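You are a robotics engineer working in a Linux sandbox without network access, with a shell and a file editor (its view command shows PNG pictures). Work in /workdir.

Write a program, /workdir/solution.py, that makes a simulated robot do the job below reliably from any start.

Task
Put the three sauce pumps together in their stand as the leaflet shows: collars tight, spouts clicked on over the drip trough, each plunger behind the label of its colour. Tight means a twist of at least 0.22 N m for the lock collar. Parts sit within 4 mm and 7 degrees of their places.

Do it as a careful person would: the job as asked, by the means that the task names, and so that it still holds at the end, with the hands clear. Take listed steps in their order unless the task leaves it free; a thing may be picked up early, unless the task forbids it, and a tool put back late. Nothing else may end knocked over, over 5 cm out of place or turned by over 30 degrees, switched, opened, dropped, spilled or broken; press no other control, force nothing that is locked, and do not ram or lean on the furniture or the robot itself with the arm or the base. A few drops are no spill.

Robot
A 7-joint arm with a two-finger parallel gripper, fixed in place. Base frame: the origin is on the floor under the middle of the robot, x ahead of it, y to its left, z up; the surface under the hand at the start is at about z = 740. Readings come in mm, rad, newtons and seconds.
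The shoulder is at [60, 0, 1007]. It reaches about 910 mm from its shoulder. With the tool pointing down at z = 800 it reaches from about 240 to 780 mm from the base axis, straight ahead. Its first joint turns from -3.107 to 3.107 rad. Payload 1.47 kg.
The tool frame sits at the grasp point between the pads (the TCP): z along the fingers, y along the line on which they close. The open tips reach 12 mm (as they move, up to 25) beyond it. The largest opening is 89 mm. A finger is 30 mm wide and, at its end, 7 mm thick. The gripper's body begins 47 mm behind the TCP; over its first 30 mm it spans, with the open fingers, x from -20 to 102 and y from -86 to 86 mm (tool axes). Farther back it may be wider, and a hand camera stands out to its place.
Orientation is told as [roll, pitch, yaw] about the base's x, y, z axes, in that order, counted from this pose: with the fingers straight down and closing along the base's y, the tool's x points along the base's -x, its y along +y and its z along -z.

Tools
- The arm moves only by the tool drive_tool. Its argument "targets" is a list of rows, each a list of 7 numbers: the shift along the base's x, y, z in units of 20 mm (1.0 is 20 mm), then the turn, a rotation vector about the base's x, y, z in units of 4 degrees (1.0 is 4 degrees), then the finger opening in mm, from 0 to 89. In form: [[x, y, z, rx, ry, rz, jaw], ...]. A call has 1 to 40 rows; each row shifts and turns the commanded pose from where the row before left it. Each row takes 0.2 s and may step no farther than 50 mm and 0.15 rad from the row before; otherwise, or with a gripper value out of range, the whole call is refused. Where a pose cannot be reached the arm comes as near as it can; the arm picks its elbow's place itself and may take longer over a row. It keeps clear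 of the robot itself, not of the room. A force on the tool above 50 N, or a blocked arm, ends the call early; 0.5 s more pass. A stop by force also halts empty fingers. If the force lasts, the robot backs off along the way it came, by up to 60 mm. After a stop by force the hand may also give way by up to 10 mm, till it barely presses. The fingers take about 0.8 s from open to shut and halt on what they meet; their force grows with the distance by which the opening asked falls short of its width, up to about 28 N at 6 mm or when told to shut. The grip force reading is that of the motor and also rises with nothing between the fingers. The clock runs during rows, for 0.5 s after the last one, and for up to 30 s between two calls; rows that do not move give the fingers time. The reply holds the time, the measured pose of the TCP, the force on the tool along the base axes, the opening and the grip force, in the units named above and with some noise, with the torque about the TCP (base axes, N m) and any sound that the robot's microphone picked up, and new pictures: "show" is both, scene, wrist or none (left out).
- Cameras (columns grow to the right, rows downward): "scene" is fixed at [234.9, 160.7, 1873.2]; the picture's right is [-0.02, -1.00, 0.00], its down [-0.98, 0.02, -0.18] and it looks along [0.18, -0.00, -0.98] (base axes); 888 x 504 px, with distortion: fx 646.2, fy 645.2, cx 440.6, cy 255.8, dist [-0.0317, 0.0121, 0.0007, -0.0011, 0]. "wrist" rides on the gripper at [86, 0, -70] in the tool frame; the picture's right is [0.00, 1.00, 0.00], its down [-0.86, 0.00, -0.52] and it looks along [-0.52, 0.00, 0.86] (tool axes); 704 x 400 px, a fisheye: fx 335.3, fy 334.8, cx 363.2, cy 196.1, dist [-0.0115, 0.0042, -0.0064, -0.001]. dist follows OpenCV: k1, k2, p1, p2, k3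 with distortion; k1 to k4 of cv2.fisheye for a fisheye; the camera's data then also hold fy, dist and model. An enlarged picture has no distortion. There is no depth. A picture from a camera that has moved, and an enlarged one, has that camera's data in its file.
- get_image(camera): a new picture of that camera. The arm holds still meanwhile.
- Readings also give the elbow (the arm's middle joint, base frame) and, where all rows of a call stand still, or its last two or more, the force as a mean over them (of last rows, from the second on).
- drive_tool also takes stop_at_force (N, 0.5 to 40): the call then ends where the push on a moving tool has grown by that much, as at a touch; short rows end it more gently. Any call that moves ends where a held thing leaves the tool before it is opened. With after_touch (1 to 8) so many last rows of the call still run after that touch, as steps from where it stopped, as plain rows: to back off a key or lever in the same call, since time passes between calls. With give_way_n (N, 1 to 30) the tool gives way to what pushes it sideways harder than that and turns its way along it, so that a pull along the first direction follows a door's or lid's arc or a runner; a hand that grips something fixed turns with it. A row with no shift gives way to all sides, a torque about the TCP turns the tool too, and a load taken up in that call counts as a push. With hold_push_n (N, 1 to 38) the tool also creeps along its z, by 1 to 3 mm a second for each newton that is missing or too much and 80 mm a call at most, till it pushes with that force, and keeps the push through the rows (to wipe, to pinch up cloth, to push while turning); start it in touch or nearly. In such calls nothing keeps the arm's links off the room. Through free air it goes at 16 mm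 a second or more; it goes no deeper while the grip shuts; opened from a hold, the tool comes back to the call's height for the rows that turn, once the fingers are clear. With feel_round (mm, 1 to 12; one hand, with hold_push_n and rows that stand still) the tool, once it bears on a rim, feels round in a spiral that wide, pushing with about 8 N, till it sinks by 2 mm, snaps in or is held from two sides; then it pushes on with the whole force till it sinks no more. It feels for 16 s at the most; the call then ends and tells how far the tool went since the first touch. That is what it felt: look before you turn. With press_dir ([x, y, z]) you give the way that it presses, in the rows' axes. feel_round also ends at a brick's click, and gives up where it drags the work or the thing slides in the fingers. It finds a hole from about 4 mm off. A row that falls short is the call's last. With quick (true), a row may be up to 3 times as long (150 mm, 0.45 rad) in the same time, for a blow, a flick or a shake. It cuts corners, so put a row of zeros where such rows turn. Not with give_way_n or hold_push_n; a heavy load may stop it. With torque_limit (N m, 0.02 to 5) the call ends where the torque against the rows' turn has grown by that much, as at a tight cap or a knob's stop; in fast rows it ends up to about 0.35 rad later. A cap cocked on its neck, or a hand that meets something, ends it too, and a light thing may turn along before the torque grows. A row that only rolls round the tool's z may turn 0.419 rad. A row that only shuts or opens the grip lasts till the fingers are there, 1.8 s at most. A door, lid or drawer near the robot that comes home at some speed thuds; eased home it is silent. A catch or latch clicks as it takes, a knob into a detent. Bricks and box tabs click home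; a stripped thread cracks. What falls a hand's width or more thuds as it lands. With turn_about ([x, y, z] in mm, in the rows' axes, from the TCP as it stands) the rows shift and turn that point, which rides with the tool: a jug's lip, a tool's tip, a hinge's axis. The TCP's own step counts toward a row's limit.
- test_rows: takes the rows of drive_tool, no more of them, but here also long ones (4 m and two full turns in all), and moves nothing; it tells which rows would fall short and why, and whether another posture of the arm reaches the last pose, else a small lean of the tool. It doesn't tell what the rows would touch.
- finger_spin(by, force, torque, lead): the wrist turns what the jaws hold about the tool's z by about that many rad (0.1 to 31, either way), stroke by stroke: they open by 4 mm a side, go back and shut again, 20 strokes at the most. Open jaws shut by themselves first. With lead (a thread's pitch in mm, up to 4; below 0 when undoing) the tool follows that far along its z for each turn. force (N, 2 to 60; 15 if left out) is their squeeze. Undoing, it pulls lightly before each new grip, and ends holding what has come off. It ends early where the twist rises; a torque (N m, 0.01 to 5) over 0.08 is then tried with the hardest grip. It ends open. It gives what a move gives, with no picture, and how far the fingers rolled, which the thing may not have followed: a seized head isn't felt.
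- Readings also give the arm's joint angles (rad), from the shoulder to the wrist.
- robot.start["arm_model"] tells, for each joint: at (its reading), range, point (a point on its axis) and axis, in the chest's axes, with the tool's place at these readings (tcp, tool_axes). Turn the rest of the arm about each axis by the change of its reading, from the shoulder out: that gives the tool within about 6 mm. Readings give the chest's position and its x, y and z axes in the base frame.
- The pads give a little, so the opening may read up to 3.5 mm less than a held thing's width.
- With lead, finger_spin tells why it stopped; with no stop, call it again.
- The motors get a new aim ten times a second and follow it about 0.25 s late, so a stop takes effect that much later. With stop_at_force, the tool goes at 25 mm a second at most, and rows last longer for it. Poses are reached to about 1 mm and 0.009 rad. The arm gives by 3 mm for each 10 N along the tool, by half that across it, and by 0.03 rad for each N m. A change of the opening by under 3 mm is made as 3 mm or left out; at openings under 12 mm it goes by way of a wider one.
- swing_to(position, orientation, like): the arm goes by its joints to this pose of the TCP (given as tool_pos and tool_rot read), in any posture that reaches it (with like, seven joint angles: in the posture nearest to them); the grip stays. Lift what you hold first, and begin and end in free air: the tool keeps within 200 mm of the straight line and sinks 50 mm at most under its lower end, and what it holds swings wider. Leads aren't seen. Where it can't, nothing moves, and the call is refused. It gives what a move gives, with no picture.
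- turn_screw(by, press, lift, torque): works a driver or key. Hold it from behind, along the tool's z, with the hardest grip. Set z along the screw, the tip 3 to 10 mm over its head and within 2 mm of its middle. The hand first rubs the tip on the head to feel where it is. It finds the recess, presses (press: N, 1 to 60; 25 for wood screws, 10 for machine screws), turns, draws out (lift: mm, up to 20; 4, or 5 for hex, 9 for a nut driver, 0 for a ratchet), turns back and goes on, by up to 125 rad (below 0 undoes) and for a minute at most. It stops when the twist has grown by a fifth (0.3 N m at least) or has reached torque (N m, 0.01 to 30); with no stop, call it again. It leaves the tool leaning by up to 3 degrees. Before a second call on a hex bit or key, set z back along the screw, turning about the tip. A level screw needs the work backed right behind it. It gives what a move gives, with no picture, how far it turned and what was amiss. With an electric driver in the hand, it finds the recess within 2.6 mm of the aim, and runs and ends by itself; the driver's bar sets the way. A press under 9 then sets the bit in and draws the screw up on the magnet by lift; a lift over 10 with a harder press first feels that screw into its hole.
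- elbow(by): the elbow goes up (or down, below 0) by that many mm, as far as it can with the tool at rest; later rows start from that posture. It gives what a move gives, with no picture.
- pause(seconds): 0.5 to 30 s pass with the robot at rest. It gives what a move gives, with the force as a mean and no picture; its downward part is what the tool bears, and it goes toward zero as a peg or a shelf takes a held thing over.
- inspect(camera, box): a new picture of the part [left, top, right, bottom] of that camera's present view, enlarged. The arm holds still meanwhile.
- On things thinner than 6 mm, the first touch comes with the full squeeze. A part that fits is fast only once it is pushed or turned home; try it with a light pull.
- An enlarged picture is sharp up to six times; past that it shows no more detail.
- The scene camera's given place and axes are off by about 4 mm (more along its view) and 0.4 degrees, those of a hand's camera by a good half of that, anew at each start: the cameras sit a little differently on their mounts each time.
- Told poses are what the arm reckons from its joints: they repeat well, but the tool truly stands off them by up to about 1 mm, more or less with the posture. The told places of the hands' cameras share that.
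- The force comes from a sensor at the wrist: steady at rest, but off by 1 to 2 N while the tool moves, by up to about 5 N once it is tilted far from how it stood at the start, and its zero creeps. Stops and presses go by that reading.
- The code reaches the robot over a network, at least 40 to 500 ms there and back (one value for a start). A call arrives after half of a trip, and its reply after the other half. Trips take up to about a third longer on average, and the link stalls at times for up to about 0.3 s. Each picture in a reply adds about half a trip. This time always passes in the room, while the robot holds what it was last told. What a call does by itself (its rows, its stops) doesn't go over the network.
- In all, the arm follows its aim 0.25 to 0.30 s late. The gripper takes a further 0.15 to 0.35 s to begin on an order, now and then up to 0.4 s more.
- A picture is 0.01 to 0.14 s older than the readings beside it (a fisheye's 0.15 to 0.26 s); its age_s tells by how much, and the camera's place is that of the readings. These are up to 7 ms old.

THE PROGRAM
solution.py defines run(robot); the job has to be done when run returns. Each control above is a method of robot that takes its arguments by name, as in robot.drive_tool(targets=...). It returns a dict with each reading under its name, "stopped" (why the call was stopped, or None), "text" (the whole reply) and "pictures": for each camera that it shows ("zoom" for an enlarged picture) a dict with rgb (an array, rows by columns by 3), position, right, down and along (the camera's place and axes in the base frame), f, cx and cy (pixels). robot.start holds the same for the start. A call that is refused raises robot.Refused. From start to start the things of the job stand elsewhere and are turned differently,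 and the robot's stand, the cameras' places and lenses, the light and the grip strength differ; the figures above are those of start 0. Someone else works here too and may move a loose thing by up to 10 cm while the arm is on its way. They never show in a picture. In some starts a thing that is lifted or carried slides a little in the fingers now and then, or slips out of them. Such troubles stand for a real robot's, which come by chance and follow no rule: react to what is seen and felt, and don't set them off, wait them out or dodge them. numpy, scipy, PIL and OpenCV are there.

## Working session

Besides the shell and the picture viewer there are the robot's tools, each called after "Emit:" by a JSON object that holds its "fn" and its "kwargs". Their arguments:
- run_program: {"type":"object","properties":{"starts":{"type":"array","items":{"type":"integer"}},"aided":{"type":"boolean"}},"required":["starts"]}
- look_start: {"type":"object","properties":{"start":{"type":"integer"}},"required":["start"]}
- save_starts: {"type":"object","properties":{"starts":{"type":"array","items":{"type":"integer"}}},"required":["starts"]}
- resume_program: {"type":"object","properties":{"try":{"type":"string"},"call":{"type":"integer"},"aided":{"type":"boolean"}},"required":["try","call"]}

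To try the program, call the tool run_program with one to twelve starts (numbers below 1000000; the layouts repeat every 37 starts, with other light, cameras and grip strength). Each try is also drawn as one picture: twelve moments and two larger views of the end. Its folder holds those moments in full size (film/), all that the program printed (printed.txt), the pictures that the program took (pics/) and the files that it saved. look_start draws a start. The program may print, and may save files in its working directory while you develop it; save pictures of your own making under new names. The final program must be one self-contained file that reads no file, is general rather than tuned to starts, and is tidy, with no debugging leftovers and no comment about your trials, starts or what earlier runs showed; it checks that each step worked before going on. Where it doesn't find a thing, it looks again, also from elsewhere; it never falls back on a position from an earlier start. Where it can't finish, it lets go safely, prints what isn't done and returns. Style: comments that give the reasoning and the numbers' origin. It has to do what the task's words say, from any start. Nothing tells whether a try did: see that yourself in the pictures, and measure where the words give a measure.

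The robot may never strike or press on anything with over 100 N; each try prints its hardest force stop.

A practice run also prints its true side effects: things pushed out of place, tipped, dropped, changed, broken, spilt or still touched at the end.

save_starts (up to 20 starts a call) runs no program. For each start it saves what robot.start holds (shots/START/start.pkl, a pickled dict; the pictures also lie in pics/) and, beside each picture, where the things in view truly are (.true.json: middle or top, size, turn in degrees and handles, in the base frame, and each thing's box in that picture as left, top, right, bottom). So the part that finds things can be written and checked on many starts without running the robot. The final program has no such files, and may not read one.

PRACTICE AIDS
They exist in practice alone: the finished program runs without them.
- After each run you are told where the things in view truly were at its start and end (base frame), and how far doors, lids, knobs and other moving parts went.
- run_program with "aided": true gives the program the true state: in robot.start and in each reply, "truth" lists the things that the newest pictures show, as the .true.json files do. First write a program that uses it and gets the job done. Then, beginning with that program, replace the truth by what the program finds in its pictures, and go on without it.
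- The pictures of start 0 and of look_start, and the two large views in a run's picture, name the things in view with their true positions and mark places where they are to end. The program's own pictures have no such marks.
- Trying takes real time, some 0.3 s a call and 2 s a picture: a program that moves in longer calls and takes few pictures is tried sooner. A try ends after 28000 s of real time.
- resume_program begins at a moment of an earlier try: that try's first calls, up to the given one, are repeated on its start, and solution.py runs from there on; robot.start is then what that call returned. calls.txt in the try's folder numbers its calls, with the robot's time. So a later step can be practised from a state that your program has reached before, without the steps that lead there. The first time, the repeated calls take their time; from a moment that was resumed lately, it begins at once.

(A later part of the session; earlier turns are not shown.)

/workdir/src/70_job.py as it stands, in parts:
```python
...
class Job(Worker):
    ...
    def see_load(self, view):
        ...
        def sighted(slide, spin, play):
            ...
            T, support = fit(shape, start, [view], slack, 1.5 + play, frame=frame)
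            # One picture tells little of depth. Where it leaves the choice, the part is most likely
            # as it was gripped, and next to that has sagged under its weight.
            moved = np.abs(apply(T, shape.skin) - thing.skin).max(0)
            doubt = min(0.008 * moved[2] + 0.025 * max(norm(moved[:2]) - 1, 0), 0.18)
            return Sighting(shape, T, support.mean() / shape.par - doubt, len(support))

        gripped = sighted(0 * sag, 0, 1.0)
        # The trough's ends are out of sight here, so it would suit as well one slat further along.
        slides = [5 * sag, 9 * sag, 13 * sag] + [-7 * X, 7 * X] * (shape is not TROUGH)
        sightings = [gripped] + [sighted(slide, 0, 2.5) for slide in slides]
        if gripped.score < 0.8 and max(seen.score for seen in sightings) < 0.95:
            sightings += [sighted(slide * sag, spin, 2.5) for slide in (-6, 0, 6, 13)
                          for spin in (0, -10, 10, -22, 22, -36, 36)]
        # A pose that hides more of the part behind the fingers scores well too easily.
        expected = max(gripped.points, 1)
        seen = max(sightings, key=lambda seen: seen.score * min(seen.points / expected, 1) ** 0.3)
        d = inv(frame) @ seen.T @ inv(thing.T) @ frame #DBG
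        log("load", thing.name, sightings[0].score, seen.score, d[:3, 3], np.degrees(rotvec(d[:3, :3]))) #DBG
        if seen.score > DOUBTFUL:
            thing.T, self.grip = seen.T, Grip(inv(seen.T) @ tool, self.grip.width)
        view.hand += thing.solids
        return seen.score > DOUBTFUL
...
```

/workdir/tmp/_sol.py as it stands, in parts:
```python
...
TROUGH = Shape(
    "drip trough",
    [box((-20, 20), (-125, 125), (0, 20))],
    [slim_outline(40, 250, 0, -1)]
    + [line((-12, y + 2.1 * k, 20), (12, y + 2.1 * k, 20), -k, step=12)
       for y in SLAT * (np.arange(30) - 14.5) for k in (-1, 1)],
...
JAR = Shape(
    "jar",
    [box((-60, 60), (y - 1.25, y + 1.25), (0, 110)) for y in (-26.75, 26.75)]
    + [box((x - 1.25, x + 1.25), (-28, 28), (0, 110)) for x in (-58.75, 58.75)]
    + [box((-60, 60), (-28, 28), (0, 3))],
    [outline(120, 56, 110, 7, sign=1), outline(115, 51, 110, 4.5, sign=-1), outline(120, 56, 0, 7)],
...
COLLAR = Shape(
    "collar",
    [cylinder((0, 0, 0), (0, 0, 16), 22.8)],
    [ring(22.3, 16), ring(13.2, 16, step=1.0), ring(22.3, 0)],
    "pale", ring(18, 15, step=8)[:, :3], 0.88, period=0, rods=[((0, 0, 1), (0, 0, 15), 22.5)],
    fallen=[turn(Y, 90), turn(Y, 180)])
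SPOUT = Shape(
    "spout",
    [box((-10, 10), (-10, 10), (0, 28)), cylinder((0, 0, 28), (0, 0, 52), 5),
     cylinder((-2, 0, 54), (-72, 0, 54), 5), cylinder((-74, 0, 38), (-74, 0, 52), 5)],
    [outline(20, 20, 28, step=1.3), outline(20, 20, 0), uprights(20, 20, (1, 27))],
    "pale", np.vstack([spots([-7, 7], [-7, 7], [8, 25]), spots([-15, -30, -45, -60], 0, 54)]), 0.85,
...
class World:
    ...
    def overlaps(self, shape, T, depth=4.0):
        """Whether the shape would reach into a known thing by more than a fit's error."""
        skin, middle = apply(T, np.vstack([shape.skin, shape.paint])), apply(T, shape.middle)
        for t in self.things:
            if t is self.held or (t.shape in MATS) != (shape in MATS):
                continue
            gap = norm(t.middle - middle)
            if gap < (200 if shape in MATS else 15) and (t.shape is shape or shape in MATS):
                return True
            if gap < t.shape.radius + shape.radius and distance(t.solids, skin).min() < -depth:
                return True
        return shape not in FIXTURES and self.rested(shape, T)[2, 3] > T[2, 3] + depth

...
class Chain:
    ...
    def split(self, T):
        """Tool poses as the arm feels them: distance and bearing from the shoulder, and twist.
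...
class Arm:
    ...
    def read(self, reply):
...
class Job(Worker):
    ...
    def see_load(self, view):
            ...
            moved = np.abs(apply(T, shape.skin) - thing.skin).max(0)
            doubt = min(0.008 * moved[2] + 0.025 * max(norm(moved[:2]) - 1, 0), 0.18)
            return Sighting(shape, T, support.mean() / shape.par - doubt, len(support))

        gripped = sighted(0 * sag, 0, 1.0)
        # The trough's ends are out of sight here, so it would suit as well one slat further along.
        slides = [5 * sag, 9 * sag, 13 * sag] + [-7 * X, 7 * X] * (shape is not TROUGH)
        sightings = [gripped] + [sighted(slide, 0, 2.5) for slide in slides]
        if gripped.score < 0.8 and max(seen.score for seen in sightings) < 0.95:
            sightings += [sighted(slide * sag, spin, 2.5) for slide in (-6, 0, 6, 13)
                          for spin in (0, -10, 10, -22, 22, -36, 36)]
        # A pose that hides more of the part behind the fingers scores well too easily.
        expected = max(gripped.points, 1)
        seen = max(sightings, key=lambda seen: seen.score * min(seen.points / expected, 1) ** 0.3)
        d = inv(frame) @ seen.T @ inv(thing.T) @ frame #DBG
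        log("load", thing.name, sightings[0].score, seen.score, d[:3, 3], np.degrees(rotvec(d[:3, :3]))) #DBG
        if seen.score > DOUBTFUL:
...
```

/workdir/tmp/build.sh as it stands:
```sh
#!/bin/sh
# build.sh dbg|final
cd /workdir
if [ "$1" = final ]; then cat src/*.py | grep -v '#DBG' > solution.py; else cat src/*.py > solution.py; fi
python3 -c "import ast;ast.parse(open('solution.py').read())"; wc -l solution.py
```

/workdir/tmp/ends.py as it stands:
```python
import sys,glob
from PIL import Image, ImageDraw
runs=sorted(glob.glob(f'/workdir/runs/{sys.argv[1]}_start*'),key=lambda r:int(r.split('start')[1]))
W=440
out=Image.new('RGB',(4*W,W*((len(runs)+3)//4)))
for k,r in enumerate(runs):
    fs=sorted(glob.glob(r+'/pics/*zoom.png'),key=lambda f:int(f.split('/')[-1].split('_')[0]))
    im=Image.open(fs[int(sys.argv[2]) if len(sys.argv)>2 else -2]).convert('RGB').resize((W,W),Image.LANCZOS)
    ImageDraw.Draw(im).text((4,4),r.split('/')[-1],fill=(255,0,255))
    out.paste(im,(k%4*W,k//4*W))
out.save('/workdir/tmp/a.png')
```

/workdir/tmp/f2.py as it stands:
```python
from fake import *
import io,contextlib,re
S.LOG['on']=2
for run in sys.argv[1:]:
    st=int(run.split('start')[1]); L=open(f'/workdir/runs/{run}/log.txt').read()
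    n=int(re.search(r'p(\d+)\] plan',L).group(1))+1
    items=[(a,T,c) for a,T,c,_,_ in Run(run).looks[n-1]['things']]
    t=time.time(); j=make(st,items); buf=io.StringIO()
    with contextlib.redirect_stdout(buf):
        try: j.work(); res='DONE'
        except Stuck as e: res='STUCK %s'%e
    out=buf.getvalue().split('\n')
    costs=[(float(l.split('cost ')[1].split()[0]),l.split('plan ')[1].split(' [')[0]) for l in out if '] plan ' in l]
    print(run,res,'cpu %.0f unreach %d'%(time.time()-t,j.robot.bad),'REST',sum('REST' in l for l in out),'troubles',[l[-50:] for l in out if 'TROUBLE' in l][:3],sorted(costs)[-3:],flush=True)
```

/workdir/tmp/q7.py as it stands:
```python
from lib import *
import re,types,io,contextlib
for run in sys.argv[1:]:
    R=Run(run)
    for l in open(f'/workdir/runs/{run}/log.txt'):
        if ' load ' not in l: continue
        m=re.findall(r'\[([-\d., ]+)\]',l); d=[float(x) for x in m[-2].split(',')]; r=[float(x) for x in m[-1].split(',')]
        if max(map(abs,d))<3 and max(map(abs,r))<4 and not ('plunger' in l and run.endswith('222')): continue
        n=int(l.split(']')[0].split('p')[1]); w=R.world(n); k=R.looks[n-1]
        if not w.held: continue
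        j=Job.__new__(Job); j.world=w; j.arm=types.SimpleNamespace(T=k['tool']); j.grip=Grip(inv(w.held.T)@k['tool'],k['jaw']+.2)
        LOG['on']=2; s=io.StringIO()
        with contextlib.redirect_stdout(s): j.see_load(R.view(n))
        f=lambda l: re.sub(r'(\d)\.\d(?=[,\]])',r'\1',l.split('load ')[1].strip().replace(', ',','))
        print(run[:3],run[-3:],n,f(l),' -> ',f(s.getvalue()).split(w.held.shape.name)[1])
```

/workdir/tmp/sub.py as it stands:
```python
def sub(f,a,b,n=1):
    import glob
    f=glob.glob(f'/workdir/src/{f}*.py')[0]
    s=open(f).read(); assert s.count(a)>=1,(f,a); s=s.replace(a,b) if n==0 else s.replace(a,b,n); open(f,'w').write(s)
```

View /workdir/tmp/a.png

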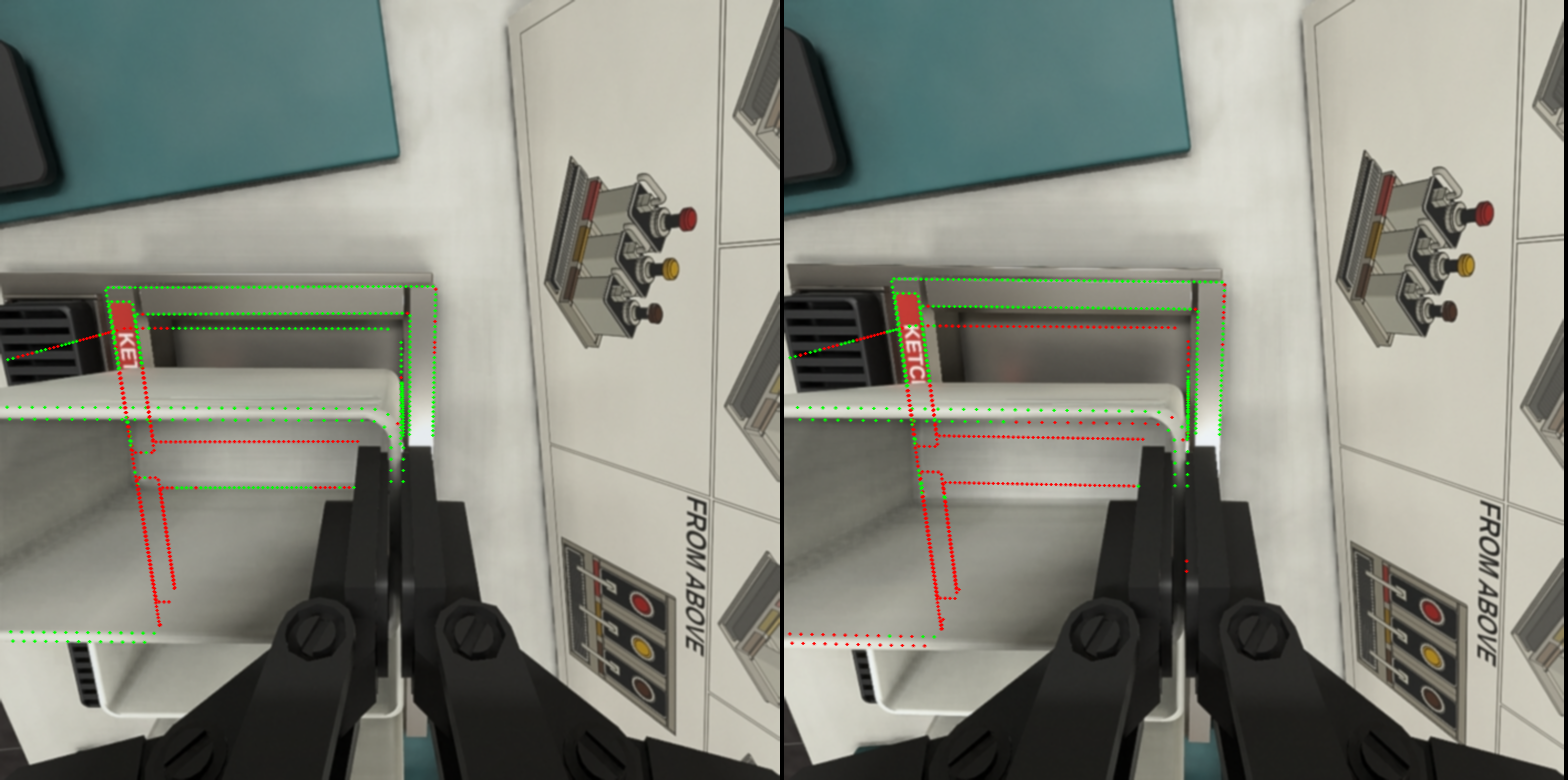

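```bash
cd /workdir/tmp; cat > e5.py <<'E'
from sub import sub
sub('70_','if gripped.score < 0.8 and max(seen.score for seen in sightings) < 0.95:','if max(seen.score for seen in sightings) < 1:')
sub('40_','''            if gap < t.shape.radius + shape.radius and''','''            if gap < 40 and t.shape is JAR and shape in (COLLAR, SPOUT):        # inside the jar
                return True
            if gap < t.shape.radius + shape.radius and''')
E
python3 e5.py; sed -e "s/if max(map(abs,d))<3 and.*continue/if float(l.split('] [')[0].split(' [')[0].split()[-1])>1.08: continue/" q7.py > q7b.py; grep -n continue q7b.py; time (python3 q7b.py $(cd ../runs; ls -d 019_*) > a.txt 2>&1 & python3 q7b.py $(cd ../runs; ls -d 020_*) > b.txt 2>&1; wait); wc -l a.txt b.txt; cat a.txt b.txt | python3 -c "
import sys,re
for l in sys.stdin:
    m=[[float(x) for x in g.split(',')] for g in re.findall(r'\[([-\d.,]+)\]',l)]
    if len(m)<4 or max(abs(a-b) for a,b in zip(m[0]+m[1],m[2]+m[3]))>2.5: print(l.strip()[:150])
"
```

```text
6:        if ' load ' not in l: continue
8:        if float(l.split('] [')[0].split(' [')[0].split()[-1])>1.08: continue
10:        if not w.held: continue
  170 a.txt
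  172 b.txt
  342 total
019 188 107 red plunger 0.78 0.8 [1,0,0] [-0,2,1]  ->   0.75 0.77 [-0,0,5] [-1,-0,0]
019 188 133 brown plunger 0.61 0.76 [-2,1,4] [1,7,0]  ->   0.58 0.78 [-0,1,4] [0,-0,0]
019 201 83 spout 0.87 0.88 [8,-0,-6] [0,12,-0]  ->   0.84 0.95 [-0,-0,0] [0,-4,0]
020 222 82 spout 0.7 0.75 [7,0,-2] [-1,-5,-0]  ->   0.67 0.81 [-3,0,3] [0,37,-0]
020 227 105 spout 0.89 0.89 [-0,-0,0] [-0,-0,0]  ->   0.9 0.98 [-0,-0,-2] [0,-8,0]
020 228 14 drip trough 0.84 0.9 [-8,-1,-2] [0,0,-0]  ->   0.83 0.97 [-0,-1,-0] [0,0,-0]
020 228 103 spout 0.97 0.99 [-4,0,0] [0,2,-0]  ->   0.93 0.93 [-2,0,2] [-0,-2,-0]
020 244 22 jar 1.0 1.0 [4,-0,-0] [-0,-0,-0]  ->   0.94 1.03 [-3,-1,6] [0,-9,0]
020 244 24 jar 0.96 0.99 [2,-0,-1] [0,0,0]  ->   0.94 0.99 [-6,-0,3] [-0,-12,-0]
020 253 83 spout 0.89 0.93 [-5,-0,0] [0,3,-0]  ->   0.89 0.97 [-0,-0,-1] [-0,-7,0]
020 253 84 spout 0.99 1.05 [-2,-0,4] [-0,-6,-0]  ->   1.0 1.0 [-0,0,-0] [-0,-0,-0]
020 253 86 spout 0.86 0.86 [0,0,0] [-0,-0,-0]  ->   0.85 0.88 [4,0,10] [-0,-43,0]
020 253 103 spout 0.89 0.96 [-7,-0,4] [-0,-3,0]  ->   0.88 0.95 [-1,-0,-0] [0,-2,-0]
020 253 106 spout 0.89 0.96 [5,0,-4] [0,-0,0]  ->   0.9 0.9 [-0,0,0] [-0,0,-0]
real	0m37.007s
user	1m12.008s
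sys	0m0.715s
```

```bash
cd /workdir/tmp; cat > e6.py <<'E'
f='/workdir/src/70_job.py'; s=open(f).read()
a=s.index("        # The trough's ends are out of sight here"); b=s.index("        # A pose that hides more")
s=s[:a]+'''        sightings = [gripped] + [sighted(slide * sag, spin, 2.5) for slide in (-6, 0, 5, 9, 13)
                                 for spin in (0, -10, 10, -22, 22, -36, 36)]
        # The trough's ends are out of sight here, so it would suit as well one slat further along.
        if shape is not TROUGH:
            sightings += [sighted(slide * X, 0, 2.5) for slide in (-7, 7)]
'''+s[b:]
open(f,'w').write(s)
E
python3 e6.py; sed -e "/>1.08: continue/d" q7b.py > q7c.py; time (python3 q7c.py $(cd ../runs; ls -d 018_* 019_start1[78]*) > a2.txt 2>&1 & python3 q7c.py $(cd ../runs; ls -d 019_start19* 019_start2* 020_*) > b2.txt 2>&1; wait); wc -l a2.txt b2.txt; cat a2.txt b2.txt | python3 -c "
import sys,re
for l in sys.stdin:
    m=[[float(x) for x in g.split(',')] for g in re.findall(r'\[([-\d.,]+)\]',l)]
    if len(m)<4 or max(abs(a-b) for a,b in zip(m[0]+m[1],m[2]+m[3]))>1.5: print(l.strip()[:150])
"
```

```text
  425 a2.txt
  328 b2.txt
  753 total
018 156 78 yellow plunger 1.19 1.19 [0,-0,0] [-0,-0,-0]  ->   1.19 1.25 [-1,-0,3] [-0,0,-0]
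018 163 93 spout 0.91 0.93 [-6,-0,3] [-1,3,-0]  ->   0.91 0.96 [-1,-0,-1] [-1,-1,-0]
018 166 80 spout 0.93 0.96 [5,-0,-3] [-0,0,0]  ->   0.92 0.95 [2,-0,-0] [-0,1,0]
018 166 91 spout 0.86 0.86 [-0,-0,-0] [0,-0,-0]  ->   0.86 0.94 [3,0,-3] [-0,10,0]
018 166 103 brown plunger 1.17 1.17 [1,-2,-0] [-1,-0,-0]  ->   1.15 1.16 [-0,-1,2] [-0,0,-0]
018 169 96 red plunger 1.17 1.17 [-0,-0,0] [-0,-0,0]  ->   1.18 1.21 [-1,-0,2] [-0,1,0]
018 171 22 jar 0.93 0.94 [3,-0,0] [0,-1,-0]  ->   0.91 0.91 [-0,-0,-0] [0,-0,-0]
018 174 40 barrel 1.05 1.05 [-2,1,1] [0,0,-0]  ->   1.05 1.05 [-0,1,-0] [0,0,-0]
019 186 15 jar 0.88 0.88 [-0,-1,0] [0,-0,-0]  ->   0.87 0.91 [2,-0,-2] [-0,-1,-0]
019 188 133 brown plunger 0.61 0.76 [-2,1,4] [1,7,0]  ->   0.58 0.78 [-0,1,4] [0,-0,0]
019 201 83 spout 0.87 0.88 [8,-0,-6] [0,12,-0]  ->   0.84 0.95 [-0,-0,0] [0,-4,0]
020 222 82 spout 0.7 0.75 [7,0,-2] [-1,-5,-0]  ->   0.67 0.81 [-3,0,3] [0,37,-0]
020 222 90 yellow plunger 0.92 1.09 [6,0,-1] [-0,-4,0]  ->   0.93 1.17 [-1,0,12] [0,1,0]
020 227 105 spout 0.89 0.89 [-0,-0,0] [-0,-0,0]  ->   0.9 0.98 [-0,-0,-2] [0,-8,0]
020 228 14 drip trough 0.84 0.9 [-8,-1,-2] [0,0,-0]  ->   0.83 0.97 [-0,-1,-0] [0,0,-0]
020 228 103 spout 0.97 0.99 [-4,0,0] [0,2,-0]  ->   0.93 0.93 [-2,0,2] [-0,-2,-0]
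020 231 80 drip trough 0.55 0.55 [2,0,-1] [0,-0,0]  ->   0.54 0.54 [0,0,-0] [0,-0,0]
020 233 70 collar 0.99 1.0 [2,-1,-1] [0,0,-0]  ->   0.99 0.99 [0,-1,-0] [0,-0,0]
020 244 22 jar 1.0 1.0 [4,-0,-0] [-0,-0,-0]  ->   0.94 1.02 [-3,-1,6] [0,-9,0]
020 244 24 jar 0.96 0.99 [2,-0,-1] [0,0,0]  ->   0.94 0.99 [-6,-0,3] [-0,-12,-0]
020 246 38 barrel 1.05 1.05 [0,-0,0] [-0,-0,-0]  ->   1.04 1.06 [-0,-0,2] [-0,0,0]
020 253 45 barrel 1.05 1.05 [1,-2,0] [-1,0,0]  ->   1.02 1.02 [0,-2,2] [-1,0,0]
020 253 58 collar 0.89 0.89 [1,-0,-0] [-0,-3,0]  ->   0.88 0.99 [0,-0,-0] [-0,-5,0]
020 253 83 spout 0.89 0.93 [-5,-0,0] [0,3,-0]  ->   0.89 0.97 [-0,-0,-1] [-0,-7,0]
020 253 84 spout 0.99 1.05 [-2,-0,4] [-0,-6,-0]  ->   1.0 1.0 [-0,0,-0] [-0,-0,-0]
020 253 86 spout 0.86 0.86 [0,0,0] [-0,-0,-0]  ->   0.85 0.88 [4,0,10] [-0,-43,0]
020 253 87 spout 0.44 0.91 [2,0,11] [-1,-43,0]  ->   0.44 0.88 [4,0,9] [-0,-43,0]
020 253 103 spout 0.89 0.96 [-7,-0,4] [-0,-3,0]  ->   0.88 0.95 [-1,-0,-0] [0,-2,-0]
020 253 106 spout 0.89 0.96 [5,0,-4] [0,-0,0]  ->   0.9 0.9 [-0,0,0] [-0,0,-0]
real	2m19.189s
user	3m59.291s
sys	0m1.746s
```

```bash
cd /workdir; tmp/build.sh dbg; mkdir -p dev/src_021; cp src/* dev/src_021/; cp solution.py dev/solution_021.py; python3 tmp/names.py solution.py | grep -vi "unused local" | head; cd tmp; timeout 300 python3 f2.py 020_start246 2>&1 | tail -3; cd ..; python3 tmp/ends.py 020 -2
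```

```text
2477 solution.py
undefined top self
unused def run
unused def __getattr__
unused global run
370
020_start246 DONE cpu 31 unreach 0 REST 0 troubles [] [(4.1, 'lid'), (4.14, 'lid'), (4.82, 'drip trough')]
```

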